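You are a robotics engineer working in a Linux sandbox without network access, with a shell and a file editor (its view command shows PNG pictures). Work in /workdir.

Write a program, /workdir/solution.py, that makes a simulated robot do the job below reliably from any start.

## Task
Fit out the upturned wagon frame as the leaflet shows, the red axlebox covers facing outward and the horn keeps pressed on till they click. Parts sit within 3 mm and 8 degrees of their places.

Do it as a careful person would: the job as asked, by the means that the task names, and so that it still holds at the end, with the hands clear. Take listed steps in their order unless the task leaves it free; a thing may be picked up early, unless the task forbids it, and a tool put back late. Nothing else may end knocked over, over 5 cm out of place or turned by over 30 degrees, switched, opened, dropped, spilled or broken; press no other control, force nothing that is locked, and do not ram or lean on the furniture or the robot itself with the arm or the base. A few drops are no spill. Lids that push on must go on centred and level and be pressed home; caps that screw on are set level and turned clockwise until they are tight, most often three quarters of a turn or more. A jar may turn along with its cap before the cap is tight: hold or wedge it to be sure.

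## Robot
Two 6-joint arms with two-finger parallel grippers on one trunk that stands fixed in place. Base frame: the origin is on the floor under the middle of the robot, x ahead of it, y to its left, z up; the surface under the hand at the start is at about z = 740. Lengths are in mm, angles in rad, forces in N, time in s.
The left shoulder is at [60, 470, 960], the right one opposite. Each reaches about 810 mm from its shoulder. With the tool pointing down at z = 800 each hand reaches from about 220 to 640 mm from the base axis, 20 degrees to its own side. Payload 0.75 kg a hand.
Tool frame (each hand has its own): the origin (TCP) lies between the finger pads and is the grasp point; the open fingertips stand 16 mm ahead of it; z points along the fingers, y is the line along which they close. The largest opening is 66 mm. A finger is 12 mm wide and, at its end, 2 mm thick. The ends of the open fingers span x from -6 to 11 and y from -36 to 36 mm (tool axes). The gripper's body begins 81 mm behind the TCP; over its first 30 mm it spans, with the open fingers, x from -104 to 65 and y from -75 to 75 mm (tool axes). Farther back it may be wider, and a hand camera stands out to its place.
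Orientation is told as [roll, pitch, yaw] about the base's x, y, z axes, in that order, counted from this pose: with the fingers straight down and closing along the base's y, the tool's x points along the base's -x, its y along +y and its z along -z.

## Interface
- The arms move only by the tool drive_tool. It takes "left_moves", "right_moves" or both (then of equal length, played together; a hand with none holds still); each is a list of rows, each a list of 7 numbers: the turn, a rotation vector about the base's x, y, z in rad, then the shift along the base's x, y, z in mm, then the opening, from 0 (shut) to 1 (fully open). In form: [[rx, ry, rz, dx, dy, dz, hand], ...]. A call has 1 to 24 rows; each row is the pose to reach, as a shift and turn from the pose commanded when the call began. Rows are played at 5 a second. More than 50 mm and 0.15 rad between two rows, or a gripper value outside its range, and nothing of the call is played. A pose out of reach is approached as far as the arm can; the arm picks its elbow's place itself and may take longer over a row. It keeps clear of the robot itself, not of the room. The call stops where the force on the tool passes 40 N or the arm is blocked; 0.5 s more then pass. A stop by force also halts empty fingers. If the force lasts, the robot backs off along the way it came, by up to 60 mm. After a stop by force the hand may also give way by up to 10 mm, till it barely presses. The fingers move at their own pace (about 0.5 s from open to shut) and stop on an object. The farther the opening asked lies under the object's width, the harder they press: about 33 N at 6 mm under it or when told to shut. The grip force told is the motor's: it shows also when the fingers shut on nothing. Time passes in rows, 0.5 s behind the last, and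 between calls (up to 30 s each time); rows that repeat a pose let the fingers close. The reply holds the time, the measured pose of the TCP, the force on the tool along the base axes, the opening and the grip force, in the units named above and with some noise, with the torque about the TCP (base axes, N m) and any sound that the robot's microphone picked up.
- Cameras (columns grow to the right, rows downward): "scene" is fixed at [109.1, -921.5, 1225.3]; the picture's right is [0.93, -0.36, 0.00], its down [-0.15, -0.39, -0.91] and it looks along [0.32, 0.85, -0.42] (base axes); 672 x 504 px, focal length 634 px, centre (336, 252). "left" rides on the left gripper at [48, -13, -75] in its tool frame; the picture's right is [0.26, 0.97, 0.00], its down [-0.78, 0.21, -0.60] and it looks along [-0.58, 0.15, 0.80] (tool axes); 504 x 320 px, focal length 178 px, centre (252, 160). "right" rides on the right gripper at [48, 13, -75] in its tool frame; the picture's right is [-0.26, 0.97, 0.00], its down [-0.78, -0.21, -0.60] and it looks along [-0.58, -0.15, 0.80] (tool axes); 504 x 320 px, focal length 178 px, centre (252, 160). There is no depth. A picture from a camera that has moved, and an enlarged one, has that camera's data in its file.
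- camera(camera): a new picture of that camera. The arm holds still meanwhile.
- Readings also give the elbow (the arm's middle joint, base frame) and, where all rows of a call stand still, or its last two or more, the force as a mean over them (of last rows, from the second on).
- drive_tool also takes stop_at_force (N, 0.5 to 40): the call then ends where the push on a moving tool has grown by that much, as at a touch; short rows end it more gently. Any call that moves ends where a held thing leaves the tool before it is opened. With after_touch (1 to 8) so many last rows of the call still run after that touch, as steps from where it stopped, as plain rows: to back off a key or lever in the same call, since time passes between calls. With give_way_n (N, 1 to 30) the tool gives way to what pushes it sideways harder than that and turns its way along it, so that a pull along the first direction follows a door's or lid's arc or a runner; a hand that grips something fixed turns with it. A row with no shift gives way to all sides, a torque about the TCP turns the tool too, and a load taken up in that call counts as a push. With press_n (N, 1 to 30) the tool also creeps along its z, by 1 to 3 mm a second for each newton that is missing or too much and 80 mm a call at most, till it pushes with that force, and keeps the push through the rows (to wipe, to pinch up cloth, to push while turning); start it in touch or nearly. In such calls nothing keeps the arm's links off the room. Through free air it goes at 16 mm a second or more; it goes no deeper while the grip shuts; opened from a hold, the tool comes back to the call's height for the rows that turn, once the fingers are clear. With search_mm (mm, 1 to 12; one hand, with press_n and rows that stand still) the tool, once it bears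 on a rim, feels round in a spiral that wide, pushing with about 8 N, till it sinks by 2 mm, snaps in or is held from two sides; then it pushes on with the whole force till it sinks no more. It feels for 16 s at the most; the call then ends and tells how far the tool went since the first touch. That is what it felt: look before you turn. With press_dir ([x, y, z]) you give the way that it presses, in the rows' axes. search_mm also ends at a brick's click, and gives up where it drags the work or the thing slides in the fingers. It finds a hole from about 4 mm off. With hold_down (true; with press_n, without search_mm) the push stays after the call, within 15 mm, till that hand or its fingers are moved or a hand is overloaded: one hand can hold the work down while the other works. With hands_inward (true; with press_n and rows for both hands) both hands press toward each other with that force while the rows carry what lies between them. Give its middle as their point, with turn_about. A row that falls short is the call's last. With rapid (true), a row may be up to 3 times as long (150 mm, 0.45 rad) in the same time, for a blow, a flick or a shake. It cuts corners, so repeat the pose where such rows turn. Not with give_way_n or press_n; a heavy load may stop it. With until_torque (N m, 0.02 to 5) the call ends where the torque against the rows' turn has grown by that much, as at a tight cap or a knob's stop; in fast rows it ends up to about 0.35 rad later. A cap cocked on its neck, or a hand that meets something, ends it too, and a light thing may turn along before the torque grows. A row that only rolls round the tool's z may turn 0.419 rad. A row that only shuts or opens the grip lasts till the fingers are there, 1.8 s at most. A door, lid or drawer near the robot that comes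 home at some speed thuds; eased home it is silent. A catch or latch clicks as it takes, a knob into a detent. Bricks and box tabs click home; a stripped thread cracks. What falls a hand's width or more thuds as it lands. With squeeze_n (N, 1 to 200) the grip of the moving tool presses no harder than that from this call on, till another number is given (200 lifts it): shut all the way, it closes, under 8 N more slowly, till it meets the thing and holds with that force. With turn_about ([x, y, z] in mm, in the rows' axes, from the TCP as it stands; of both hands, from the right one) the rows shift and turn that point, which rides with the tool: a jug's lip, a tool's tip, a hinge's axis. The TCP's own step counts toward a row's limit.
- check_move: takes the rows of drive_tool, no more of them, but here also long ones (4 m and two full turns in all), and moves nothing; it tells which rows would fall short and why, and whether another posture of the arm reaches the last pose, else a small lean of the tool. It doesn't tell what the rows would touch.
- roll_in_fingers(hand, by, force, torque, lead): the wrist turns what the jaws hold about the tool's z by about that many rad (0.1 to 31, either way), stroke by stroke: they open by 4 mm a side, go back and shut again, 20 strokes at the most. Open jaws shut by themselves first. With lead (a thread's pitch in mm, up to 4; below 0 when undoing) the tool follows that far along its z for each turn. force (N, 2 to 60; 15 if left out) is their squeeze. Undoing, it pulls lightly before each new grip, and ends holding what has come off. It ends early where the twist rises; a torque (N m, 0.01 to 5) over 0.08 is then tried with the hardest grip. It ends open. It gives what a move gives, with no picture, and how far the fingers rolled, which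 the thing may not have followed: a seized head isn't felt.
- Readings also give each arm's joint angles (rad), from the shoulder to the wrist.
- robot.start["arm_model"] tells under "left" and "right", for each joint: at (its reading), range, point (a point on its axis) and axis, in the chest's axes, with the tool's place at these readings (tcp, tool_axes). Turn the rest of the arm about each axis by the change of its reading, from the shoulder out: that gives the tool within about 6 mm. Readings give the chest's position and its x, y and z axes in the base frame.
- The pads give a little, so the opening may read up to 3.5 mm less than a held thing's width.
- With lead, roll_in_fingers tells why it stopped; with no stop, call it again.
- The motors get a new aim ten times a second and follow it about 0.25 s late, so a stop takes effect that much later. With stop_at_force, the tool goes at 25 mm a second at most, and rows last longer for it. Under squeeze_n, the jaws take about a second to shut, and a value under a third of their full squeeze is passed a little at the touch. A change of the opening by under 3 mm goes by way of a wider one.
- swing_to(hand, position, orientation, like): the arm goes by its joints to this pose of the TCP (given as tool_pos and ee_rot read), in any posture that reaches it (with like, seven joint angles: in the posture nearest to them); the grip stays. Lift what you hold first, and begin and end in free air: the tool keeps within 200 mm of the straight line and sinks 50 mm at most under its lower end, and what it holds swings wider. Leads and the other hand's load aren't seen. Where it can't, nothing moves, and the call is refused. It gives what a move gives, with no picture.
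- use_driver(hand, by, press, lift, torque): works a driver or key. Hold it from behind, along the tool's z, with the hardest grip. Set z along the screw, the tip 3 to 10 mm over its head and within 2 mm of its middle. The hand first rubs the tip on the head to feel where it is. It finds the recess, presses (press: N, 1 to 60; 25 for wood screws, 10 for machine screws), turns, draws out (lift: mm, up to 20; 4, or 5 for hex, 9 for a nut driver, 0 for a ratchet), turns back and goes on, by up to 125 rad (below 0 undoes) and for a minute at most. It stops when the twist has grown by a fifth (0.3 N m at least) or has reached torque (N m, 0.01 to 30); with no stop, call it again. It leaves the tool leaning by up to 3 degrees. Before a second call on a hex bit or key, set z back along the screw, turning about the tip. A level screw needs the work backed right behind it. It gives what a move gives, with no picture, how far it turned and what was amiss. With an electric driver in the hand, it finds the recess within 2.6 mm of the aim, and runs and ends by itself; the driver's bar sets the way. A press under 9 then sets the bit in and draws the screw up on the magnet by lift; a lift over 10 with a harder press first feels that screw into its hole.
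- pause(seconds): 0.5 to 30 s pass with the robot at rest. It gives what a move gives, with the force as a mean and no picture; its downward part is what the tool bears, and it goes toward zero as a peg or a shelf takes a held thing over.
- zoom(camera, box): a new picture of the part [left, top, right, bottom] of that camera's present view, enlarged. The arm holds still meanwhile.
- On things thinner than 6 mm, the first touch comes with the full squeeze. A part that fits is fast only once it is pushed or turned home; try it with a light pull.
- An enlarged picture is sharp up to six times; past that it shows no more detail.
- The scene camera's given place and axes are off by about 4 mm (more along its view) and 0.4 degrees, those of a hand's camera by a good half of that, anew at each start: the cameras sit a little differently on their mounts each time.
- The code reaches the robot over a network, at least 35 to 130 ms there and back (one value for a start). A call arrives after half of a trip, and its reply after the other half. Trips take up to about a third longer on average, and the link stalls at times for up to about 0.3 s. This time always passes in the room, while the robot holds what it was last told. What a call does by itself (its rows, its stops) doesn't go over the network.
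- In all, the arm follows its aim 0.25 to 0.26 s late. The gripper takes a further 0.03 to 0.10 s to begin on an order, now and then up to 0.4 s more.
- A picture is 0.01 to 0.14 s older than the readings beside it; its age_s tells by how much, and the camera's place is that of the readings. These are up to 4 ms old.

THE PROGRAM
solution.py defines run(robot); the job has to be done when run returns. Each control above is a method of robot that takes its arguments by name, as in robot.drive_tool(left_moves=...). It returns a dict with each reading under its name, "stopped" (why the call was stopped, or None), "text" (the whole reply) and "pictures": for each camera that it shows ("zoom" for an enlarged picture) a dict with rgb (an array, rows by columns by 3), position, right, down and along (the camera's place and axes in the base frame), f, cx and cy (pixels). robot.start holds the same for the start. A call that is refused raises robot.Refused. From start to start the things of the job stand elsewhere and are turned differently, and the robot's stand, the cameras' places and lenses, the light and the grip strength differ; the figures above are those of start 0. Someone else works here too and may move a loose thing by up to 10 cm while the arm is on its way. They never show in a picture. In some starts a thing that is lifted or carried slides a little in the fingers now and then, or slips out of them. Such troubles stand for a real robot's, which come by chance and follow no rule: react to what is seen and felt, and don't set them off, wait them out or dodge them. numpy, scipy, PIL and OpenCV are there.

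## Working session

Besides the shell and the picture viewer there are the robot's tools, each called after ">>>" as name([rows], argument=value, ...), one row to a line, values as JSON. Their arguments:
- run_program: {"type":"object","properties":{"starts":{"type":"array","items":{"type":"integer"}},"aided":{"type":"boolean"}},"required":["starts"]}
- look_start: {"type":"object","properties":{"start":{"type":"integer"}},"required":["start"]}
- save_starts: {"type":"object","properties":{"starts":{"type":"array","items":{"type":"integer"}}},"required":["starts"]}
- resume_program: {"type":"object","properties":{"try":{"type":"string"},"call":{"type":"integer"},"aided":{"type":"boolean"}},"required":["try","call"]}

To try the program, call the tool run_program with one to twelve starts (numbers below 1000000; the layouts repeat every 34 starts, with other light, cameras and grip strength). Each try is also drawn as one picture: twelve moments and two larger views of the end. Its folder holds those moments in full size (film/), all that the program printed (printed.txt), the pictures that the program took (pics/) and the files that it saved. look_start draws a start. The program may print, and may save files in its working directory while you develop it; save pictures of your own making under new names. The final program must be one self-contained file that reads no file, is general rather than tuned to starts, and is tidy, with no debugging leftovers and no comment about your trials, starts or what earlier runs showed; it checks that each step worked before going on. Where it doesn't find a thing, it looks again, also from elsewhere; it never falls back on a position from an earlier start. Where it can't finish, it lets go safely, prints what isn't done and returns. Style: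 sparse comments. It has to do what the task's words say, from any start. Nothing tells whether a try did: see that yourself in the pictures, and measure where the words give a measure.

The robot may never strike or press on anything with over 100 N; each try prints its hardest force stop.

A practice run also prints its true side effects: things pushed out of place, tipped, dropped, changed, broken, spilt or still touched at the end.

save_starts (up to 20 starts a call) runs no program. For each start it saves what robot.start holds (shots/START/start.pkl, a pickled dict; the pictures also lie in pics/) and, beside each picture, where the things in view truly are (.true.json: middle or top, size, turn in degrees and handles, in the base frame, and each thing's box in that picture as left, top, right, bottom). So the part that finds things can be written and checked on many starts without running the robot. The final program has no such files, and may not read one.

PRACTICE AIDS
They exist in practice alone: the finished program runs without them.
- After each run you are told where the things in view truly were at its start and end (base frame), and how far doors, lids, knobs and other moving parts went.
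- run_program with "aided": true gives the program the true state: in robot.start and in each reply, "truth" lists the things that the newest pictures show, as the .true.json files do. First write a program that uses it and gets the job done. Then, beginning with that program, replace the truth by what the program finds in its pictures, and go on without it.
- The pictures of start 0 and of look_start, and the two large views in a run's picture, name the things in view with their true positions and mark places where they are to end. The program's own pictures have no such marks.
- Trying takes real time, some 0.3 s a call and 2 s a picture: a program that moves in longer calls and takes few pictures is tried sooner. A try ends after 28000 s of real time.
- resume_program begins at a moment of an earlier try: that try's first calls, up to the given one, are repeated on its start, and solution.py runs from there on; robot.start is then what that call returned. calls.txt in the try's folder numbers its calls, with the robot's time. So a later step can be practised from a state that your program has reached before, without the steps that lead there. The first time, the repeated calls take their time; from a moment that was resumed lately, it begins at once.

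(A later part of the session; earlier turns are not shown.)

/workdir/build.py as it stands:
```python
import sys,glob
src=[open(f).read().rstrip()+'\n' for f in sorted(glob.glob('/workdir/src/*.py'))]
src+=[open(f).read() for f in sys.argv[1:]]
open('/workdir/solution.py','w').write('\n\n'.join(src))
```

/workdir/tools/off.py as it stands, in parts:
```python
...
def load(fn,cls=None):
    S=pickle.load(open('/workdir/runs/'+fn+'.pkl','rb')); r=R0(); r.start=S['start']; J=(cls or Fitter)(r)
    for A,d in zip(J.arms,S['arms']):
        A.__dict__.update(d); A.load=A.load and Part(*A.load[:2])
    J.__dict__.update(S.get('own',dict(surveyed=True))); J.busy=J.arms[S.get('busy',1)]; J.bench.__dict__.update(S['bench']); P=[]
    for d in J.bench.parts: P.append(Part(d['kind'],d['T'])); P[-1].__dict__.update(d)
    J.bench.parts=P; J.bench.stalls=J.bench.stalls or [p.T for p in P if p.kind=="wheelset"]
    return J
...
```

```bash
cd /workdir && cat src/k_fitter.py
```

```text
# ---------------------------------------------------------------- the job

PHASES = dict(zip(ORDER, (0, 1, 1, 1, 2, 2)))  # the frame is placed anew for each


class Fitter(Handler):
    """Works through the leaflet, one step at a time."""

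    def __init__(self, robot):
        super().__init__(robot)
        self.berth, self.tows, self.regrips, self.searches = None, 0, 0, 0
        self.attempts = []  # each a place and the frame's pose at the time
        self.surveyed = self.upset = self.doubt = False
        self.troubles = Counter()
        self.mishaps = Trouble, robot.Refused, ValueError, LookupError, cv2.error  # the last come from fits to odd pictures

    @property
    def stage(self):
        return self.surveyed + len(self.bench.fitted)

    @property
    def whim(self):
        return np.clip(1.5 * (self.troubles[self.stage] - 1), 0, 6)

    def undone(self):
        return [(kind, i) for kind in ORDER for i in range(len(PLACES[kind])) if (kind, i) not in self.bench.fitted]

    def due(self):
        return [job for job in self.undone() if job[0] == self.undone()[0][0]]

    def verify(self, kind, index, arm=None):
        """Notes whether a part is seen to sit in its place, starting with the arm that is above it."""
        bench, place, views = self.bench, at_rest(kind, PLACES[kind][index]), []
        midway = any(job != (kind, index) for job in self.undone())
        bench.fitted.discard((kind, index))
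        point = at(bench.frame, place[:3, 3])
        for attempt in range(4):
            if attempt or not arm:
                arm = arm or self.nearest(point)
                self.go(arm, self.viewpoint(arm, point, 125 + 0.4 * SPANS[kind], views), OPEN)
            whole = arm.look()
            views.append(arm.look_at(point, SPANS[kind] + 5))
            frame = self.check_frame(arm, [whole, views[-1]], [(SHAPES[kind], bench.frame @ place)])
            prior = belief(0.6 + 2 * abs(way_in(kind, place)), 1.5 if kind == "buffer" else 3, frame[:3, :3])
            found = refit(kind, frame @ place, views[-1:], bench.wagon(frame), prior)
            proud = (frame @ place - found.T)[:3, 3] @ way_in(kind, frame @ place)
            trace("verify", kind, index, found.score, (frame @ place - found.T)[:3, 3] @ frame[:3, :3], step_to(found.T, matched(kind, found.T, frame @ place))[3:] / DEG)
            crept_out = kind == "buffer" and proud > (1.5 if midway else 0.55 + 0.15 * attempt)
            if found.score > 0.5 and crept_out and sits(kind, found.T, frame @ place, 9, 12):
                pusher = attempt < 3 and self.push_home(index)
                if midway and not pusher:
                    return bench.fitted.add((kind, index))
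                arm, views = pusher or arm, []
            elif found.score > 0.5 and sits(kind, found.T, frame @ place) and proud < 2:
                return bench.fitted.add((kind, index))
        if found.score > 0.6 and clearance(found.T[None, :3, 3], bench.loose()) > 0:
            bench.parts.append(Part(kind, found.T))
        else:
            bench.hints.append((kind, found.T))
        raise Trouble(f"a {kind} doesn't sit in its place")

    def plan_aside(self, part, taker, index, frames):
        """A move that stands the part where an arm can well take it on to a place."""
        plans = [Plan()]
        for arm in self.arms:
            if norm(part.middle - arm.shoulder) < arm.stretch + arm.hand:
                goals, penalties = set_down_poses(self.bench, part, arm, taker, index, frames)
                plans.append(plan_move(arm, part, goals, self.bench, self.whim, penalties, limit=40))
        return min(plans, key=lambda plan: plan.cost)

    def awkwardness(self, frames, job):
        """How hard a place is to fill in each pose of the frame; harder near poses in which that has failed."""
        failures = sum(np.exp(-(abs(spread(frames - frame, FOOTPRINT)).max((1, 2)) / 35) ** 2)
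                       for tried, frame in self.attempts if tried == job)
        return np.minimum(efforts(frames, self.bench, self.arms, *job).min(0) + 3 * np.maximum(failures - 1, 0), 14)

    def arrange(self):
        """Takes a step toward having the frame where the arms reach all of it. Tells whether one was needed."""
        def burden(frames):
            return sum(weight * self.awkwardness(frames, job) for job, weight in weights.items())

        bench, due = self.bench, self.due()
        phase, stuck = PHASES[due[0][0]], min(self.awkwardness(bench.frame[None], job)[0] for job in due) > 6
        if not stuck and self.berth and self.berth[0] == phase and abs(at(self.berth[1] - bench.frame, FOOTPRINT)).max() < 15:
            return False
        weights = {job: 3 if stuck and job in due else 0.7 if PHASES[job[0]] == phase else 0.03 + 0.27 * phase
                   for job in self.undone()}
        plans = tow_plans(bench, self.arms, burden) if self.tows < 32 else ()
        tows = next((tows for tows in plans if self.tow_stand(*tows[0])[0].cost < 15), None)
        if not tows:
            self.berth = phase, bench.frame
            return False
        whole = np.vstack([path for _, path in tows])
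        for part in in_the_way(bench, whole):
            plan = self.plan_aside(part, self.arms[part.kind != "buffer"], 0, whole)
            trace("aside", part.kind, part.middle, plan.cost)
            if not plan.arm:
                part.stays = True
                return True
            self.pick(plan)
            self.set_down(plan.arm, plan.put)
            self.follow_hints()
        self.tows += 1
        trace("tow", len(tows), tows[0][0], tows[0][1][-1][:3, 3], heading(tows[0][1][-1][:, 0]) / DEG)
        self.tow(*tows[0])
        self.doubt = self.tows % 4 == 0  # the buffers creep out on the way
        return True

    def fit_next(self):
        bench = self.bench
        awkward = {job: self.awkwardness(bench.frame[None], job)[0] for job in self.due()}
        kind, index = max(awkward, key=lambda job: awkward[job] if awkward[job] < 6 else -awkward[job])
        place, parts = bench.frame @ PLACES[kind][index], [part for part in bench.parts if part.kind == kind]
        approach = -(HOVER[kind] + 8) * way_in(kind, place)
        plan = min((plan_move(arm, part, place @ SYMMETRIES[kind], bench, self.whim, care=1.5, approach=approach)
                    for part in parts for arm in self.arms), key=lambda plan: plan.cost)
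        trace("plan", kind, index, plan.cost, plan.arm and plan.arm.name, plan.arm and plan.part.middle,
              plan.arm and np.array([angle(stand.T[:3, 2], -Z) / DEG for stand in (plan.pick, plan.put)]))
        taker = self.arms[efforts(bench.frame[None], bench, self.arms, kind, index).argmin()]
        excess = plan.cost - 1.5 * min(effort(bench.frame[None], taker, kind, index)[0], 6) - 2
        if excess > 1:
            aside = min((self.plan_aside(part, taker, index, bench.frame[None]) for part in parts), key=lambda plan: plan.cost)
            trace("regrasp", aside.cost, aside.arm and aside.part.middle, aside.arm and aside.put.T[:3, 3])
            if aside.cost < excess and not sits(kind, aside.part.T, aside.put.place, 25, 20) and self.regrips < (2 if plan.arm else 3):
                self.regrips += 1
                self.pick(aside)
                return self.set_down(aside.arm, aside.put)
        far = [part for part in parts if remoteness(self.nearest(part.middle), part.middle[None])[0] > 1]
        if not plan.arm and self.regrips < 5 and any(self.fetch(part) for part in far):
            self.regrips += 1
            return
        self.regrips = 0
        if not plan.arm:
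            self.attempts += [((kind, index), bench.frame)] * 2
            for part in bench.parts:
                part.stays = False
            raise Trouble(f"no way to bring a {kind} to its place")
        self.pick(plan)
        self.attempts.append(((kind, index), bench.frame))
        self.insert(plan.arm, PLACES[kind][index], plan.put)
        plan.arm.jaws(OPEN)
        self.verify(kind, index, plan.arm)

    def follow_hints(self):
        while self.bench.hints:
            kind, T = self.bench.hints.pop()
            self.inspect((kind,), T)

    def search(self):
        """Looks for lost parts, first in the places that they were last brought to."""
        bench = self.bench
        for kind, index in sorted({job for job, _ in self.attempts} - bench.fitted):
            if bench.missing(kind) > 0:
                with suppress(Trouble):
                    self.verify(kind, index)
                self.follow_hints()
        if any(bench.missing(kind) > 0 for kind in ORDER):
            self.survey(self.arms[::-1], vary=1.0)

    def audit(self):
        """Looks again at the fitted parts that nothing holds down."""
        fitted = self.bench.fitted
        covers = {"spring": lambda i: ("axlebox", i), "axlebox": lambda i: ("wheelset", i // 2)}
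        for kind, i in sorted(fitted, key=lambda job: at(self.bench.frame, PLACES[job[0]][job[1]][:3, 3])[1]):
            if kind not in covers or covers[kind](i) not in fitted:
                self.verify(kind, i)
        self.doubt = False

    def recover(self):
        """Gets the hand up and empty, and finds the frame again."""
        arm, bench = self.busy, self.bench
        arm.rest()
        if arm.load and arm.width < 4:
            bench.hints.append((arm.load.kind, arm.T @ arm.load.T))
            arm.load = None
        if not arm.load and arm.opening < arm.width + 1:
            arm.jaws(arm.width + 10)
        if arm.T[2, 3] < TABLE + 130:
            self.lift(arm, min(TABLE + 140 - arm.T[2, 3], 80))
        if arm.load and arm.load.kind == "wheelset":  # it blocks the view
            self.get_rid(arm)
        if self.surveyed:
            self.find_frame(arm)
        if arm.load:
            self.get_rid(arm)
        self.upset = False

    def get_rid(self, arm):
        """Sets the load down wherever its present grip allows."""
        bench, load = self.bench, arm.load
        goals, costs = set_down_poses(bench, Part(load.kind, arm.T @ load.T), arm, arm, 0, bench.frame[None])
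        tools = (goals[:, None] @ SYMMETRIES[load.kind][::3] @ inv(load.T)).reshape(-1, 4, 4)
        hand = np.vstack([PALM.hull, *(at(T, shape.hull) for shape, T in fingers_at(np.eye(4), arm.width + 9))])
        drops = np.maximum(bench.height(tools[:, :3, 3]) + 1.5 - spread(tools, hand)[..., 2].min(1), 0)
        tools[:, 2, 3] += drops
        costs = np.repeat(costs, len(tools) // len(goals)) + arm.strain(tools) + 2 * drops
        stand = best_stand(arm, tools, costs, np.full(len(tools), arm.width + 1), bench.things(), costs.min() + 15)
        if stand.T is None:
            raise Trouble(f"the {load.kind} can't be set down")
        stand.place = stand.T @ load.T
        self.set_down(arm, stand)

    def lower(self, arm):
        """Sets the load down on whatever is below it."""
        self.press(arm, shifted(arm.T, (TABLE - arm.T[2, 3]) * Z), -Z, 4, 4)
        self.let_go(arm, arm.width + 10)

    def step(self):
        bench = self.bench
        if self.upset:
            self.recover()
        elif not self.surveyed:
            self.bench = Bench()
            self.survey(self.arms[::-1], self.calibrate())
            self.surveyed = True
        elif bench.hints:
            self.follow_hints()
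        elif self.doubt:
            self.audit()
        elif any(bench.missing(kind) > 0 for kind in ORDER) and self.searches < 2:
            self.searches += 1
            self.search()
        elif not any(part.kind == self.undone()[0][0] for part in bench.parts):
            self.searches = 1
            raise Trouble(f"a {self.undone()[0][0]} is not to be found")
        elif not self.arrange():
            self.fit_next()
            self.doubt = not self.undone()

    def knock_off(self, arm):
        """Leaves the hand empty and out of the way."""
        for put_down in (self.get_rid, self.get_rid, self.lower):
            with suppress(*self.mishaps):
                if arm.load:
                    put_down(arm)
                return self.park(arm)

    def work(self):
        reason = None
        while (self.undone() or self.doubt or self.upset) and self.troubles[self.stage] < 14:
            try:
                self.step()
            except self.mishaps as trouble:
                trace("TROUBLE", trouble)
                reason = trouble
                self.troubles[self.stage] += 1
                self.upset, self.searches = True, min(self.searches, 1)
                self.doubt |= not self.busy.synced and self.busy.width > 4
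        for arm in sorted(self.arms, key=lambda arm: arm is not self.busy):
            self.knock_off(arm)
        left = ", ".join(f"{count} x {kind}" for kind, count in Counter(kind for kind, _ in self.undone()).items())
        if left or self.doubt:
            print(f"Not done: {left or 'the last check of the parts'} ({reason}).")
        else:
            print("All parts are fitted.")


def run(robot):
    Fitter(robot).work()
```

View /workdir/runs/042_start27/film.png

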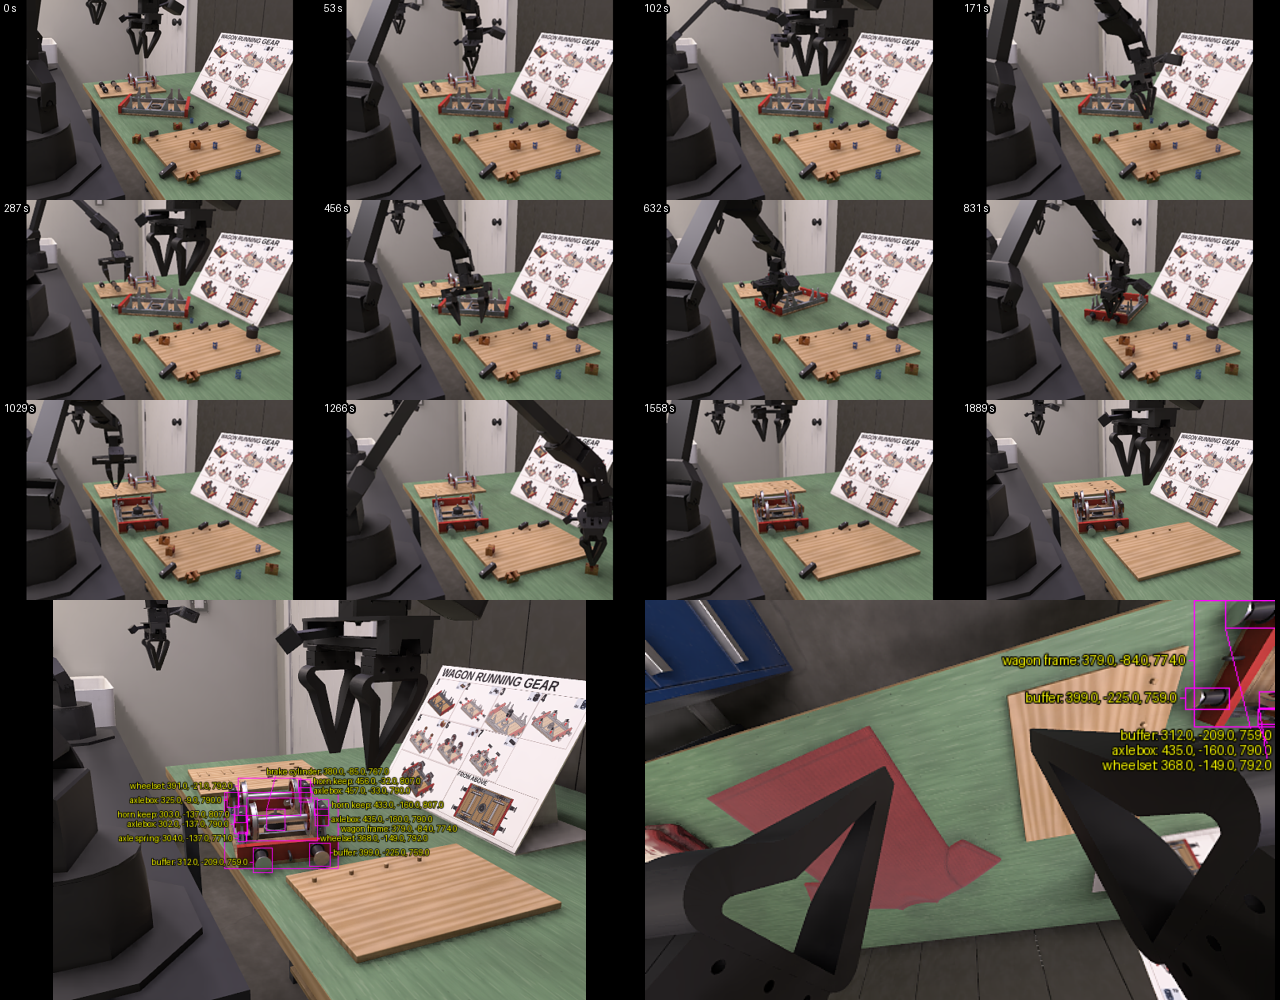

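```bash
cd /workdir && python build.py exp/log.py exp/full.py && cat exp/full.py && df -h /workdir | tail -1
```

```text
_step=Fitter.step
def step(J):
    if J.surveyed: save(J,'S%d'%J.robot.n)
    _step(J)
Fitter.step=step
def report(r):
    T=open('trace.txt').read().splitlines()
    print('; '.join(l.replace('TROUBLE ','')[:70] for l in T if 'TROUBLE' in l)[:700])
def main(r):
    J=restore(Fitter,r,RESUME) if RESUME else Fitter(r)
    if not RESUME: J.start0={**r.start,'pictures':{k:{**p,'rgb':np.zeros_like(p['rgb'])[:,:,:1].repeat(3,2)} for k,p in r.start['pictures'].items() if k!='scene'}}
    try: J.work()
    finally: report(r)
RESUME=None
/dev/vda        252G  9.1G   73G  12% /
```

>>> run_program(starts=[36,39,41,42,46,47,48,49,50])

```text
start 36: the program ran to its end; ended at 2144 s after 1794 calls; force stops 0; side effects: none; picture: runs/043_start36/film.png
truly, at the start (base frame, mm): wagon frame middle [533.0, 128.0, 774.0], turned -88.0 degrees; axle spring middle [673.0, -244.0, 749.0], turned 67.0 degrees; axlebox middle [443.0, -298.0, 760.0], turned 113.0 degrees; buffer middle [336.0, 474.0, 762.0], turned 1.0 degrees; axle spring middle [416.0, -185.0, 759.0], turned 91.0 degrees; axlebox middle [318.0, -231.0, 755.0], turned 178.0 degrees; buffer middle [338.0, 379.0, 762.0], turned 1.0 degrees; axle spring middle [289.0, 111.0, 749.0], turned -109.0 degrees; axlebox middle [364.0, -98.0, 750.0], turned -114.0 degrees; buffer middle [394.0, 489.0, 762.0], turned -179.0 degrees; axle spring middle [405.0, 42.0, 749.0], turned 178.0 degrees; axlebox middle [382.0, -377.0, 750.0], turned -169.0 degrees; buffer middle [395.0, 394.0, 762.0], turned -179.0 degrees; wheelset middle [520.0, 485.0, 781.0], turned -89.0 degrees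; wheelset middle [522.0, 385.0, 781.0], turned -89.0 degrees; brake cylinder middle [490.0, -95.0, 761.0], turned 79.0 degrees
truly, at the end (base frame, mm): wagon frame middle [416.0, 26.0, 774.0], turned -28.0 degrees; axlebox middle [327.0, -3.0, 790.0], turned -28.0 degrees; buffer middle [276.0, 49.0, 759.0], turned -134.0 degrees; axlebox middle [390.0, 116.0, 790.0], turned 152.0 degrees; buffer middle [317.0, 128.0, 759.0], turned -138.0 degrees; axle spring middle [504.0, 53.0, 771.0], turned -138.0 degrees; axlebox middle [442.0, -64.0, 790.0], turned -28.0 degrees; buffer middle [514.0, -76.0, 759.0], turned 82.0 degrees; axlebox middle [505.0, 55.0, 790.0], turned 152.0 degrees; buffer middle [556.0, 1.0, 759.0], turned 83.0 degrees; wheelset middle [359.0, 57.0, 792.0], turned -28.0 degrees; wheelset middle [474.0, -4.0, 792.0], turned -28.0 degrees; brake cylinder middle [416.0, 26.0, 767.0], turned 114.0 degrees; horn keep middle [328.0, -2.0, 807.0], turned -28.0 degrees; horn keep middle [389.0, 114.0, 807.0], turned -28.0 degrees; horn keep middle [443.0, -63.0, 807.0], turned -28.0 degrees
All parts are fitted.

cpu 113 rss 307

start 39: the program ran to its end; ended at 2203 s after 1840 calls; force stops 0; side effects: none; picture: runs/043_start39/film.png
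truly, at the start (base frame, mm): wagon frame middle [535.0, 32.0, 774.0], turned -9.0 degrees; axle spring middle [638.0, -132.0, 749.0], turned 91.0 degrees; axlebox middle [505.0, -521.0, 750.0], turned -31.0 degrees; buffer middle [391.0, 315.0, 762.0], turned 4.0 degrees; axle spring middle [363.0, -5.0, 749.0], turned -9.0 degrees; axlebox middle [617.0, -313.0, 760.0], turned 38.0 degrees; buffer middle [398.0, 220.0, 762.0], turned 4.0 degrees; axle spring middle [634.0, -416.0, 759.0], turned 7.0 degrees; axlebox middle [703.0, -338.0, 750.0], turned -42.0 degrees; buffer middle [448.0, 333.0, 762.0], turned -176.0 degrees; axle spring middle [484.0, -272.0, 759.0], turned 158.0 degrees; axlebox middle [659.0, -222.0, 750.0], turned -63.0 degrees; buffer middle [455.0, 239.0, 762.0], turned -176.0 degrees; wheelset middle [575.0, 336.0, 781.0], turned -86.0 degrees; wheelset middle [582.0, 236.0, 781.0], turned -86.0 degrees; brake cylinder middle [579.0, -443.0, 771.0], turned -70.0 degrees
truly, at the end (base frame, mm): wagon frame middle [421.0, -75.0, 774.0], turned 84.0 degrees; axlebox middle [361.0, -4.0, 790.0], turned -96.0 degrees; buffer middle [478.0, 55.0, 759.0], turned 154.0 degrees; axlebox middle [494.0, -18.0, 790.0], turned 84.0 degrees; buffer middle [451.0, -214.0, 759.0], turned -165.0 degrees; axle spring middle [348.0, -133.0, 771.0], turned -72.0 degrees; axlebox middle [347.0, -133.0, 790.0], turned -96.0 degrees; buffer middle [364.0, -205.0, 759.0], turned 15.0 degrees; axlebox middle [481.0, -146.0, 790.0], turned 84.0 degrees; buffer middle [391.0, 63.0, 759.0], turned -165.0 degrees; wheelset middle [415.0, -140.0, 792.0], turned -96.0 degrees; wheelset middle [427.0, -11.0, 792.0], turned -96.0 degrees; brake cylinder middle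 [421.0, -75.0, 767.0], turned -63.0 degrees; horn keep middle [362.0, -4.0, 807.0], turned -95.0 degrees; horn keep middle [480.0, -146.0, 807.0], turned -96.0 degrees; horn keep middle [493.0, -17.0, 807.0], turned -96.0 degrees
All parts are fitted.
330 412s the keep has been moved
cpu 104 rss 259

start 41: the program ran to its end; ended at 1871 s after 1606 calls; force stops 0; side effects: none; picture: runs/043_start41/film.png
truly, at the start (base frame, mm): wagon frame middle [544.0, -23.0, 774.0], turned -91.0 degrees; axle spring middle [579.0, -395.0, 759.0], turned -8.0 degrees; axlebox middle [330.0, -507.0, 750.0], turned -6.0 degrees; buffer middle [357.0, 302.0, 762.0], turned 3.0 degrees; axle spring middle [399.0, -66.0, 749.0], turned 129.0 degrees; axlebox middle [318.0, -435.0, 756.0], turned -165.0 degrees; buffer middle [362.0, 207.0, 762.0], turned 3.0 degrees; axle spring middle [342.0, -245.0, 749.0], turned 66.0 degrees; axlebox middle [417.0, -181.0, 750.0], turned -115.0 degrees; buffer middle [415.0, 319.0, 762.0], turned -177.0 degrees; axle spring middle [605.0, -290.0, 759.0], turned 24.0 degrees; axlebox middle [486.0, -322.0, 760.0], turned 48.0 degrees; buffer middle [420.0, 224.0, 762.0], turned -177.0 degrees; wheelset middle [541.0, 319.0, 781.0], turned -87.0 degrees; wheelset middle [546.0, 220.0, 781.0], turned -87.0 degrees; brake cylinder middle [593.0, -243.0, 761.0], turned -167.0 degrees
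truly, at the end (base frame, mm): wagon frame middle [395.0, -78.0, 774.0], turned -107.0 degrees; axlebox middle [441.0, -160.0, 790.0], turned 73.0 degrees; buffer middle [393.0, 64.0, 759.0], turned 143.0 degrees; axlebox middle [312.0, -120.0, 790.0], turned -107.0 degrees; buffer middle [398.0, -220.0, 759.0], turned 169.0 degrees; axlebox middle [350.0, 4.0, 790.0], turned -107.0 degrees; buffer middle [314.0, -194.0, 759.0], turned 3.0 degrees; axlebox middle [479.0, -36.0, 790.0], turned 73.0 degrees; buffer middle [477.0, 38.0, 759.0], turned -24.0 degrees; wheelset middle [377.0, -141.0, 792.0], turned -107.0 degrees; wheelset middle [415.0, -16.0, 792.0], turned -107.0 degrees; brake cylinder middle [395.0, -78.0, 767.0], turned -144.0 degrees; horn keep middle [439.0, -159.0, 807.0], turned -107.0 degrees; horn keep middle [478.0, -35.0, 807.0], turned 73.0 degrees; horn keep middle [313.0, -120.0, 807.0], turned 73.0 degrees; horn keep middle [351.0, 4.0, 807.0], turned 73.0 degrees
All parts are fitted.
672 783s the buffer has slipped; 1282 1475s the wheelset has slipped; 1434 1669s right arm: stopped in row 5 (right hand): the held thing le
cpu 94 rss 263

start 42: the program ran to its end; ended at 2073 s after 1723 calls; force stops 0; side effects: none; picture: runs/043_start42/film.png
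truly, at the start (base frame, mm): wagon frame middle [551.0, -23.0, 774.0], turned -92.0 degrees; axle spring middle [340.0, 40.0, 749.0], turned -103.0 degrees; axlebox middle [305.0, -322.0, 750.0], turned -132.0 degrees; buffer middle [331.0, 316.0, 762.0], turned -1.0 degrees; axlebox middle [480.0, -367.0, 760.0], turned 35.0 degrees; buffer middle [329.0, 221.0, 762.0], turned -1.0 degrees; axle spring middle [509.0, -285.0, 759.0], turned 6.0 degrees; axlebox middle [649.0, -239.0, 750.0], turned 113.0 degrees; buffer middle [389.0, 330.0, 762.0], turned 179.0 degrees; axle spring middle [598.0, -258.0, 759.0], turned -84.0 degrees; axlebox middle [312.0, -188.0, 750.0], turned 44.0 degrees; buffer middle [387.0, 235.0, 762.0], turned 179.0 degrees; wheelset middle [515.0, 321.0, 781.0], turned -91.0 degrees; wheelset middle [513.0, 221.0, 781.0], turned -91.0 degrees; brake cylinder middle [406.0, -362.0, 771.0], turned 136.0 degrees; horn keep middle [364.0, -99.0, 746.0], turned 117.0 degrees
truly, at the end (base frame, mm): wagon frame middle [377.0, -32.0, 774.0], turned -87.0 degrees; axle spring middle [447.0, -94.0, 771.0], turned -95.0 degrees; axlebox middle [448.0, -94.0, 790.0], turned 93.0 degrees; buffer middle [340.0, -170.0, 759.0], turned -156.0 degrees; axlebox middle [306.0, 29.0, 790.0], turned -87.0 degrees; buffer middle [428.0, -165.0, 759.0], turned -171.0 degrees; axlebox middle [313.0, -101.0, 790.0], turned -87.0 degrees; buffer middle [413.0, 105.0, 759.0], turned 0.0 degrees; axlebox middle [440.0, 36.0, 790.0], turned 93.0 degrees; buffer middle [326.0, 100.0, 759.0], turned -3.0 degrees; wheelset middle [380.0, -97.0, 792.0], turned 93.0 degrees; wheelset middle [373.0, 32.0, 792.0], turned -87.0 degrees; brake cylinder middle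 [377.0, -33.0, 767.0], turned 53.0 degrees; horn keep middle [307.0, 29.0, 807.0], turned 94.0 degrees; horn keep middle [314.0, -101.0, 808.0], turned -87.0 degrees; horn keep middle [446.0, -94.0, 807.0], turned 93.0 degrees
All parts are fitted.
349 450s something holds the left hand back; 586 764s the axlebox has been moved; 1378 1686s the wheelset has been moved
cpu 109 rss 264

start 46: the program ran to its end; ended at 1782 s after 1487 calls; force stops 0; side effects: none; picture: runs/043_start46/film.png
truly, at the start (base frame, mm): wagon frame middle [410.0, -61.0, 774.0], turned 1.0 degrees; axle spring middle [357.0, -182.0, 749.0], turned -174.0 degrees; axlebox middle [506.0, -287.0, 750.0], turned -50.0 degrees; buffer middle [315.0, 293.0, 762.0], turned -3.0 degrees; axle spring middle [393.0, -473.0, 759.0], turned 85.0 degrees; axlebox middle [452.0, -444.0, 760.0], turned 7.0 degrees; buffer middle [311.0, 198.0, 762.0], turned -3.0 degrees; axle spring middle [374.0, -226.0, 749.0], turned -20.0 degrees; axlebox middle [490.0, -178.0, 750.0], turned 51.0 degrees; buffer middle [373.0, 304.0, 762.0], turned 178.0 degrees; axle spring middle [561.0, -395.0, 759.0], turned -113.0 degrees; axlebox middle [613.0, -354.0, 750.0], turned -109.0 degrees; buffer middle [369.0, 209.0, 762.0], turned 178.0 degrees; wheelset middle [499.0, 292.0, 781.0], turned -93.0 degrees; wheelset middle [495.0, 192.0, 781.0], turned -93.0 degrees; brake cylinder middle [470.0, -233.0, 761.0], turned -63.0 degrees
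truly, at the end (base frame, mm): wagon frame middle [366.0, -78.0, 774.0], turned 86.0 degrees; axlebox middle [439.0, -18.0, 790.0], turned 86.0 degrees; buffer middle [400.0, -215.0, 759.0], turned -164.0 degrees; axlebox middle [304.0, -8.0, 790.0], turned -94.0 degrees; buffer middle [333.0, 60.0, 759.0], turned 155.0 degrees; axle spring middle [295.0, -138.0, 771.0], turned -56.0 degrees; axlebox middle [429.0, -147.0, 790.0], turned 86.0 degrees; buffer middle [312.0, -209.0, 759.0], turned 155.0 degrees; axlebox middle [294.0, -137.0, 790.0], turned -94.0 degrees; buffer middle [420.0, 54.0, 759.0], turned -25.0 degrees; wheelset middle [370.0, -13.0, 792.0], turned 86.0 degrees; wheelset middle [360.0, -142.0, 792.0], turned -94.0 degrees; brake cylinder middle [366.0, -78.0, 767.0], turned -15.0 degrees; horn keep middle [296.0, -137.0, 807.0], turned 86.0 degrees; horn keep middle [427.0, -147.0, 807.0], turned -94.0 degrees; horn keep middle [437.0, -18.0, 807.0], turned -94.0 degrees
All parts are fitted.

cpu 102 rss 278

start 47: the program ran to its end; ended at 1713 s after 1500 calls; force stops 0; side effects: none; picture: runs/043_start47/film.png
truly, at the start (base frame, mm): wagon frame middle [521.0, -1.0, 774.0], turned -89.0 degrees; axle spring middle [445.0, -400.0, 759.0], turned -118.0 degrees; axlebox middle [391.0, -108.0, 750.0], turned -2.0 degrees; buffer middle [338.0, 369.0, 762.0], turned 1.0 degrees; axle spring middle [692.0, -352.0, 749.0], turned 145.0 degrees; axlebox middle [374.0, -287.0, 760.0], turned -13.0 degrees; buffer middle [339.0, 274.0, 762.0], turned 1.0 degrees; axle spring middle [303.0, 5.0, 749.0], turned -160.0 degrees; axlebox middle [316.0, -94.0, 750.0], turned 127.0 degrees; buffer middle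 [395.0, 384.0, 762.0], turned -179.0 degrees; axle spring middle [609.0, -384.0, 759.0], turned -4.0 degrees; axlebox middle [436.0, -220.0, 760.0], turned -139.0 degrees; buffer middle [396.0, 289.0, 762.0], turned -179.0 degrees; wheelset middle [522.0, 379.0, 781.0], turned -89.0 degrees; wheelset middle [523.0, 279.0, 781.0], turned -89.0 degrees; brake cylinder middle [448.0, -459.0, 761.0], turned -78.0 degrees
truly, at the end (base frame, mm): wagon frame middle [373.0, -37.0, 774.0], turned -91.0 degrees; axlebox middle [441.0, 27.0, 790.0], turned 89.0 degrees; buffer middle [331.0, 98.0, 759.0], turned 159.0 degrees; axlebox middle [305.0, -102.0, 790.0], turned -91.0 degrees; buffer middle [416.0, -173.0, 759.0], turned -174.0 degrees; axlebox middle [307.0, 29.0, 790.0], turned -90.0 degrees; buffer middle [328.0, -172.0, 759.0], turned 20.0 degrees; axlebox middle [440.0, -103.0, 790.0], turned 89.0 degrees; buffer middle [419.0, 97.0, 759.0], turned -7.0 degrees; wheelset middle [373.0, -103.0, 792.0], turned -91.0 degrees; wheelset middle [374.0, 28.0, 792.0], turned 89.0 degrees; brake cylinder middle [373.0, -38.0, 767.0], turned -19.0 degrees; horn keep middle [308.0, 29.0, 807.0], turned -90.0 degrees; horn keep middle [438.0, -103.0, 807.0], turned 90.0 degrees; horn keep middle [440.0, 27.0, 807.0], turned -91.0 degrees; horn keep middle [306.0, -101.0, 807.0], turned -91.0 degrees
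All parts are fitted.
270 306s the axlebox has slipped
cpu 94 rss 278

start 48: the program ran to its end; ended at 1855 s after 1571 calls; force stops 0; side effects: none; picture: runs/043_start48/film.png
truly, at the start (base frame, mm): wagon frame middle [543.0, -99.0, 774.0], turned -90.0 degrees; axle spring middle [696.0, -481.0, 749.0], turned 68.0 degrees; axlebox middle [363.0, -280.0, 750.0], turned -92.0 degrees; buffer middle [394.0, 322.0, 762.0], turned -4.0 degrees; axle spring middle [480.0, -304.0, 749.0], turned 135.0 degrees; axlebox middle [708.0, -426.0, 750.0], turned -54.0 degrees; buffer middle [388.0, 227.0, 762.0], turned -4.0 degrees; axle spring middle [439.0, -226.0, 749.0], turned 179.0 degrees; axlebox middle [375.0, -211.0, 750.0], turned -108.0 degrees; buffer middle [453.0, 332.0, 762.0], turned 176.0 degrees; axle spring middle [646.0, -551.0, 746.0], turned 4.0 degrees; axlebox middle [590.0, -284.0, 750.0], turned -145.0 degrees; buffer middle [447.0, 238.0, 762.0], turned 176.0 degrees; wheelset middle [579.0, 318.0, 781.0], turned -94.0 degrees; wheelset middle [572.0, 218.0, 781.0], turned -94.0 degrees; brake cylinder middle [648.0, -420.0, 771.0], turned -90.0 degrees
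truly, at the end (base frame, mm): wagon frame middle [422.0, -77.0, 774.0], turned -90.0 degrees; axlebox middle [489.0, -12.0, 790.0], turned 90.0 degrees; buffer middle [379.0, -212.0, 759.0], turned -159.0 degrees; axlebox middle [355.0, -143.0, 790.0], turned -90.0 degrees; buffer middle [467.0, -211.0, 759.0], turned -159.0 degrees; axlebox middle [355.0, -13.0, 790.0], turned -90.0 degrees; buffer middle [465.0, 58.0, 759.0], turned -6.0 degrees; axlebox middle [490.0, -142.0, 790.0], turned 90.0 degrees; buffer middle [377.0, 58.0, 759.0], turned -6.0 degrees; wheelset middle [423.0, -143.0, 792.0], turned -90.0 degrees; wheelset middle [422.0, -13.0, 792.0], turned -90.0 degrees; brake cylinder middle [422.0, -77.0, 767.0], turned -16.0 degrees; horn keep middle [489.0, -141.0, 807.0], turned -89.0 degrees; horn keep middle [357.0, -142.0, 807.0], turned -90.0 degrees; horn keep middle [356.0, -12.0, 807.0], turned 91.0 degrees; horn keep middle [488.0, -11.0, 807.0], turned -90.0 degrees
All parts are fitted.
935 1133s the axlebox has slipped
cpu 98 rss 254

start 49: the program ran to its end; ended at 1819 s after 1600 calls; force stops 0; side effects: none; picture: runs/043_start49/film.png
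truly, at the start (base frame, mm): wagon frame middle [477.0, 121.0, 774.0], turned 178.0 degrees; axle spring middle [314.0, -258.0, 749.0], turned 149.0 degrees; axlebox middle [366.0, -80.0, 750.0], turned 143.0 degrees; buffer middle [365.0, 413.0, 762.0], turned -1.0 degrees; axle spring middle [342.0, -248.0, 759.0], turned 116.0 degrees; axlebox middle [469.0, -276.0, 760.0], turned 171.0 degrees; buffer middle [364.0, 318.0, 762.0], turned -1.0 degrees; axle spring middle [653.0, -200.0, 749.0], turned -153.0 degrees; axlebox middle [414.0, -25.0, 750.0], turned -161.0 degrees; buffer middle [424.0, 426.0, 762.0], turned 179.0 degrees; axle spring middle [598.0, -384.0, 759.0], turned -121.0 degrees; axlebox middle [478.0, -83.0, 750.0], turned -134.0 degrees; buffer middle [422.0, 331.0, 762.0], turned 179.0 degrees; wheelset middle [550.0, 417.0, 781.0], turned -91.0 degrees; wheelset middle [548.0, 317.0, 781.0], turned -91.0 degrees; brake cylinder middle [291.0, -190.0, 757.0], turned -88.0 degrees
truly, at the end (base frame, mm): wagon frame middle [420.0, 9.0, 774.0], turned -39.0 degrees; axlebox middle [428.0, -84.0, 790.0], turned -39.0 degrees; buffer middle [497.0, -110.0, 759.0], turned -108.0 degrees; axle spring middle [328.0, -2.0, 771.0], turned -40.0 degrees; axlebox middle [327.0, -3.0, 790.0], turned -39.0 degrees; buffer middle [552.0, -41.0, 759.0], turned -109.0 degrees; axlebox middle [411.0, 101.0, 790.0], turned 141.0 degrees; buffer middle [287.0, 59.0, 759.0], turned 32.0 degrees; axlebox middle [512.0, 20.0, 790.0], turned 141.0 degrees; buffer middle [342.0, 128.0, 759.0], turned 45.0 degrees; wheelset middle [369.0, 49.0, 792.0], turned -39.0 degrees; wheelset middle [470.0, -33.0, 792.0], turned 142.0 degrees; brake cylinder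 middle [420.0, 9.0, 767.0], turned -49.0 degrees; horn keep middle [429.0, -83.0, 807.0], turned 141.0 degrees; horn keep middle [410.0, 101.0, 807.0], turned -39.0 degrees; horn keep middle [328.0, -2.0, 807.0], turned 141.0 degrees
All parts are fitted.
1326 1544s right arm: stopped in row 7 (right hand): the held thing le
cpu 94 rss 276

start 50: the program ran to its end; ended at 2181 s after 1829 calls; force stops 0; side effects: none; picture: runs/043_start50/film.png
truly, at the start (base frame, mm): wagon frame middle [514.0, 89.0, 774.0], turned -86.0 degrees; axle spring middle [613.0, -189.0, 759.0], turned 35.0 degrees; axlebox middle [375.0, -237.0, 760.0], turned -104.0 degrees; buffer middle [346.0, 446.0, 762.0], turned 0.0 degrees; axle spring middle [410.0, -248.0, 759.0], turned 2.0 degrees; axlebox middle [593.0, -349.0, 760.0], turned 10.0 degrees; buffer middle [346.0, 351.0, 762.0], turned 0.0 degrees; axle spring middle [328.0, 25.0, 749.0], turned 125.0 degrees; axlebox middle [475.0, -218.0, 760.0], turned -74.0 degrees; buffer middle [403.0, 461.0, 762.0], turned -180.0 degrees; axle spring middle [553.0, -354.0, 759.0], turned -115.0 degrees; axlebox middle [379.0, -65.0, 750.0], turned -81.0 degrees; buffer middle [404.0, 366.0, 762.0], turned -180.0 degrees; wheelset middle [530.0, 455.0, 781.0], turned -90.0 degrees; wheelset middle [530.0, 355.0, 781.0], turned -90.0 degrees; brake cylinder middle [622.0, -298.0, 771.0], turned 96.0 degrees
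truly, at the end (base frame, mm): wagon frame middle [454.0, 23.0, 774.0], turned -49.0 degrees; axle spring middle [447.0, -69.0, 771.0], turned -88.0 degrees; axlebox middle [463.0, 116.0, 790.0], turned 131.0 degrees; buffer middle [400.0, 153.0, 759.0], turned 21.0 degrees; axle spring middle [462.0, 115.0, 771.0], turned -14.0 degrees; wheelset middle [498.0, -27.0, 792.0], turned 130.0 degrees; wheelset middle [413.0, 73.0, 792.0], turned -50.0 degrees; brake cylinder middle [455.0, 23.0, 767.0], turned -165.0 degrees; horn keep middle [462.0, 115.0, 807.0], turned 130.0 degrees; horn keep middle [547.0, 16.0, 807.0], turned -49.0 degrees; wheel board middle [465.0, 404.0, 747.0], turned -90.0 degrees; axlebox board middle [480.0, -275.0, 748.0], turned -90.0 degrees; red club t-shirt middle [599.0, -739.0, 742.0], its own corners (two of the hem, then the upper outer ends) [[363.0, -952.0, 742.0], [319.0, -590.0, 743.0], [692.0, -451.0, 743.0], [758.0, -996.0, 743.0]], the middle of its top edge [821.0, -712.0, 742.0], 100% lying open
All parts are fitted.
988 1191s right arm: stopped in row 8 (right hand): the held thing lef
cpu 107 rss 279
```

```bash
cd /workdir && cat > tools/clicks.py <<'E'
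import pickle,sys
for r in sys.argv[1:]:
    L=pickle.load(open(f'{r}/log.pkl','rb'))
    print(r[-11:],[(l['n'],l['rep'].get('heard')) for l in L if l['rep'].get('heard')], 'maxF %.0f'%max(max(sum(x*x for x in l['rep'].get(a+'_ft_force',[0]))**.5 for a in('left','right')) for l in L))
E
OMP_NUM_THREADS=1 python tools/clicks.py runs/042_start* runs/043_start*; grep -n "verify keep" runs/043_start42/trace.txt
```

```text
042_start25 [(1389, 'snap'), (1450, 'snap'), (1578, 'snap'), (1616, 'snap')] maxF 28
042_start26 [(1203, 'snap'), (1237, 'snap'), (1280, 'snap'), (1365, 'snap')] maxF 27
042_start27 [(1448, 'snap'), (1483, 'snap'), (1550, 'snap'), (1585, 'snap')] maxF 27
042_start28 [(1350, 'snap'), (1400, 'snap'), (1435, 'snap'), (1479, 'snap')] maxF 30
042_start29 [(1341, 'snap'), (1384, 'snap'), (1490, 'snap'), (1577, 'snap')] maxF 26
042_start30 [(1226, 'snap'), (1266, 'snap'), (1307, 'snap'), (1433, 'snap')] maxF 29
042_start31 [(1251, 'snap'), (1301, 'snap'), (1346, 'snap'), (1393, 'snap'), (1395, 'pop')] maxF 24
042_start32 [(1203, 'snap'), (1238, 'snap'), (1271, 'snap'), (1345, 'snap')] maxF 26
042_start33 [(1347, 'snap'), (1392, 'snap'), (1429, 'snap'), (1462, 'snap')] maxF 31
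043_start36 [(1275, 'snap'), (1309, 'snap'), (1533, 'snap'), (1639, 'snap')] maxF 33
043_start39 [(1657, 'snap'), (1704, 'snap'), (1737, 'snap'), (1780, 'snap')] maxF 27
043_start41 [(1383, 'snap'), (1416, 'snap'), (1480, 'snap'), (1521, 'snap')] maxF 27
043_start42 [(1541, 'snap'), (1588, 'snap'), (1624, 'snap')] maxF 28
043_start46 [(1289, 'snap'), (1323, 'snap'), (1358, 'snap'), (1393, 'snap')] maxF 29
043_start47 [(1240, 'snap'), (1279, 'snap'), (1345, 'snap'), (1422, 'snap')] maxF 27
043_start48 [(1330, 'snap'), (1377, 'snap'), (1418, 'snap'), (1456, 'snap')] maxF 26
043_start49 [(1273, 'snap'), (1306, 'snap'), (1465, 'snap'), (1502, 'snap')] maxF 25
043_start50 [(1415, 'snap'), (1459, 'snap'), (1494, 'snap'), (1788, 'snap')] maxF 33
676:1547 1859s verify keep 2 0.65 [0.1 -0.1 0.1] [-0.2 1.4 -0.4]
700:1594 1914s verify keep 3 0.80 [0.0 -0.0 0.3] [0.5 -0.1 -0.3]
719:1630 1965s verify keep 0 0.76 [-0.0 0.1 0.7] [-0.7 0.8 0.1]
746:1671 2018s verify keep 1 0.74 [0.0 -0.2 -0.8] [0.3 1.0 0.3]
753:1680 2024s verify keep 1 0.73 [0.1 -0.0 -0.7] [-0.8 -1.0 0.4]
757:1686 2027s verify keep 0 0.71 [0.2 0.1 1.9] [-1.9 0.3 -0.1]
761:1692 2032s verify keep 3 0.77 [-0.0 -0.2 0.4] [-0.5 -0.5 -0.6]
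765:1698 2038s verify keep 2 0.72 [0.3 0.0 0.6] [0.7 0.2 0.0]
```

View /workdir/runs/043_start50/film.png

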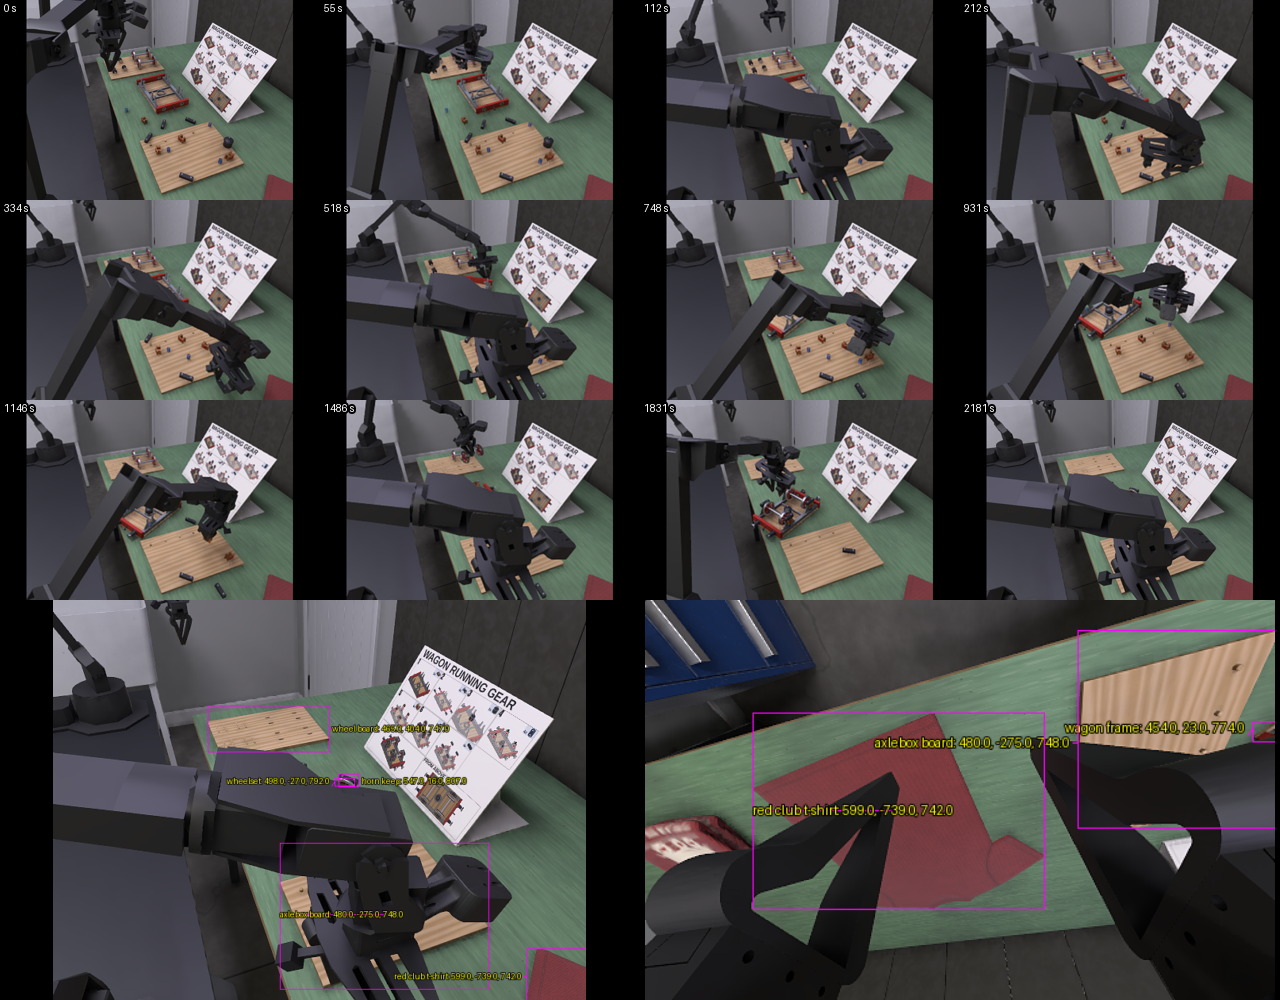

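```bash
cd /workdir; sed -n 722,747p runs/043_start42/trace.txt | cut -c1-170; cat tools/call.py; OMP_NUM_THREADS=1 python tools/call.py 043_start42 1654 1669
```

```text
1630 1965s regrasp 4.69 [560.4 -560.5 746.0] [554.9 -568.8 758.6]
1633 1980s before pick keep 0.80 [0.7 -0.9 -0.5] -0.47
1638 1985s glided [-0.1 -0.5 0.7] [-0.5 -0.5 0.1] 384.87
1641 1988s at pick [0.3 0.2 1.3] [0.2 0.0 0.1]
1642 1990s width 43.40 44 32.60
1644 1991s in hand 0.77 [-0.3 -0.2 0.2] [0.8 -0.8 0.4]
1648 1999s frame 0.91 [-0.2 0.2 -0.5] [-0.1 0.1 -0.1]
1648 1999s in hand 0.75 [1.5 0.1 -0.3] [0.7 0.2 0.5]
1653 2005s glided [-0.5 0.2 -0.7] [0.1 0.1 0.2] 531.41
1655 2005s frame 0.85 [0.1 -0.2 -0.7] [-0.0 0.1 0.0]
1655 2005s in hand 0.75 [0.1 0.1 -0.2] [-0.3 -0.0 -0.2]
1655 2005s lined up [-0.1 0.8 -8.7] [0.1 0.3 -0.2]
1656 2006s press [-0.1 -0.1 5.8] 0.12 2.90 
1657 2007s press [-0.0 0.3 3.1] 0.63 3.50 
1658 2008s press [0.4 0.6 1.2] 2.49 6.00 
1659 2008s press [0.2 0.8 0.8] 6.81 9.40 
1660 2009s press [0.1 0.8 0.7] 9.62 11.30 
1661 2010s press [-0.0 0.7 0.6] 12.46 13.10 
1662 2012s press [-0.1 0.7 0.5] 15.28 15.90 
1663 2012s press [-0.2 0.7 0.4] 18.11 18.00 
1666 2014s frame 0.87 [0.3 0.1 -0.6] [-0.1 0.1 0.1]
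1666 2014s in hand 0.76 [0.1 0.0 -0.1] [-0.1 0.1 -0.1]
1666 2014s seated [-0.0 -0.1 -0.8]
1671 2018s frame 0.86 [-0.1 -0.2 -0.2] [-0.1 -0.0 0.0]
1671 2018s verify keep 1 0.74 [0.0 -0.2 -0.8] [0.3 1.0 0.3]
1671 2018s saved S1671
# call.py RUN a b : calls with joints
import pickle,sys,numpy as np
np.set_printoptions(precision=2,suppress=True,linewidth=170)
L=pickle.load(open(f'/workdir/runs/{sys.argv[1]}/log.pkl','rb'))
for l in L:
    if int(sys.argv[2])<=l['n']<=int(sys.argv[3]):
        a=l['args']; arm='left' if 'left_moves' in a or a.get('hand')=='left' else 'right'; r=l['rep']
        rows=a.get(arm+'_moves')
        print(l['n'],l['name'],arm if rows else '',len(rows) if rows else '',np.array(rows[-1]) if rows else '',r.get(arm+'_tool_pos') if rows else '',r.get(arm+'_joint angles') if rows else '',r.get(arm+'_ft_force') if rows else '',r.get(arm+'_gripper_width') if rows else '',r.get('heard',''))
        if len(sys.argv)>4 and (r.get('stopped') or any('reach' in k for k in r)):
            print([ (k,v) for k,v in r.items() if 'reach' in k or k=='stopped']); print(np.array(rows))
1654 camera        
1655 zoom        
1656 drive_tool right 1 [-0.   -0.    0.    0.17 -0.19 -3.    0.  ] [325.3, -94.9, 820.4] [0.768, 0.841, 0.0, 1.19, 0.442, 1.573, 0.667] [-1.1, -0.8, 2.9] 43.2 
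1657 drive_tool right 1 [ 0.    0.    0.    0.07 -0.08 -3.    0.  ] [325.8, -95.0, 817.7] [0.768, 0.846, 0.0, 1.19, 0.442, 1.567, 0.663] [-0.9, 0.9, 3.5] 43.2 
1658 drive_tool right 1 [ 0.  -0.   0.  -0.1 -0.1 -3.   0. ] [326.1, -95.4, 815.8] [0.766, 0.85, 0.0, 1.19, 0.44, 1.566, 0.661] [-1.7, -2.4, 6.0] 43.2 
1659 drive_tool right 1 [-0.   -0.   -0.   -0.07 -0.07 -3.    0.  ] [326.3, -95.2, 815.4] [0.766, 0.85, 0.0, 1.192, 0.443, 1.562, 0.66] [3.7, 2.5, 9.4] 43.2 
1660 drive_tool right 2 [ 0.  -0.  -0.   0.  -0.  -1.8  0. ] [326.3, -95.1, 815.3] [0.766, 0.85, 0.0, 1.192, 0.443, 1.562, 0.658] [0.9, -0.2, 11.3] 43.2 
1661 drive_tool right 2 [ 0.   0.  -0.  -0.   0.  -1.8  0. ] [326.2, -95.0, 815.2] [0.766, 0.85, 0.0, 1.192, 0.445, 1.56, 0.656] [-0.1, -2.1, 13.1] 43.2 
1662 drive_tool right 2 [ 0.  -0.  -0.   0.  -0.  -1.8  0. ] [326.2, -94.9, 815.1] [0.764, 0.85, 0.0, 1.192, 0.445, 1.56, 0.656] [-1.9, -3.3, 15.9] 43.2 
1663 drive_tool right 2 [-0.  -0.  -0.  -0.  -0.  -1.8  0. ] [326.2, -94.8, 815.0] [0.764, 0.852, 0.0, 1.192, 0.447, 1.56, 0.654] [-3.0, -4.2, 18.0] 43.2 
1664 drive_tool right 2 [-0.    0.    0.    0.    0.    9.87  0.  ] [326.1, -94.9, 815.3] [0.764, 0.85, 0.0, 1.192, 0.447, 1.56, 0.656] [-0.6, -0.4, 6.7] 43.4 
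1665 camera        
1666 zoom        
1667 drive_tool right 2 [0.   0.   0.   0.   0.   0.   0.88] [326.1, -96.0, 813.5] [0.764, 0.853, 0.0, 1.192, 0.443, 1.56, 0.656] [-0.8, -0.6, 2.4] 58.3 
1668 drive_tool right 5 [ 0.03 -0.02  0.    3.27  4.48 62.55  0.88] [327.4, -95.5, 859.6] [0.764, 0.784, 0.0, 1.159, 0.442, 1.655, 0.702] [1.5, 1.7, -5.7] 58.3 
1669 drive_tool right 2 [0. 0. 0. 0. 0. 0. 1.] [327.6, -94.6, 861.8] [0.764, 0.78, 0.0, 1.159, 0.445, 1.655, 0.698] [6.6, 6.7, -3.5] 66.0 
```

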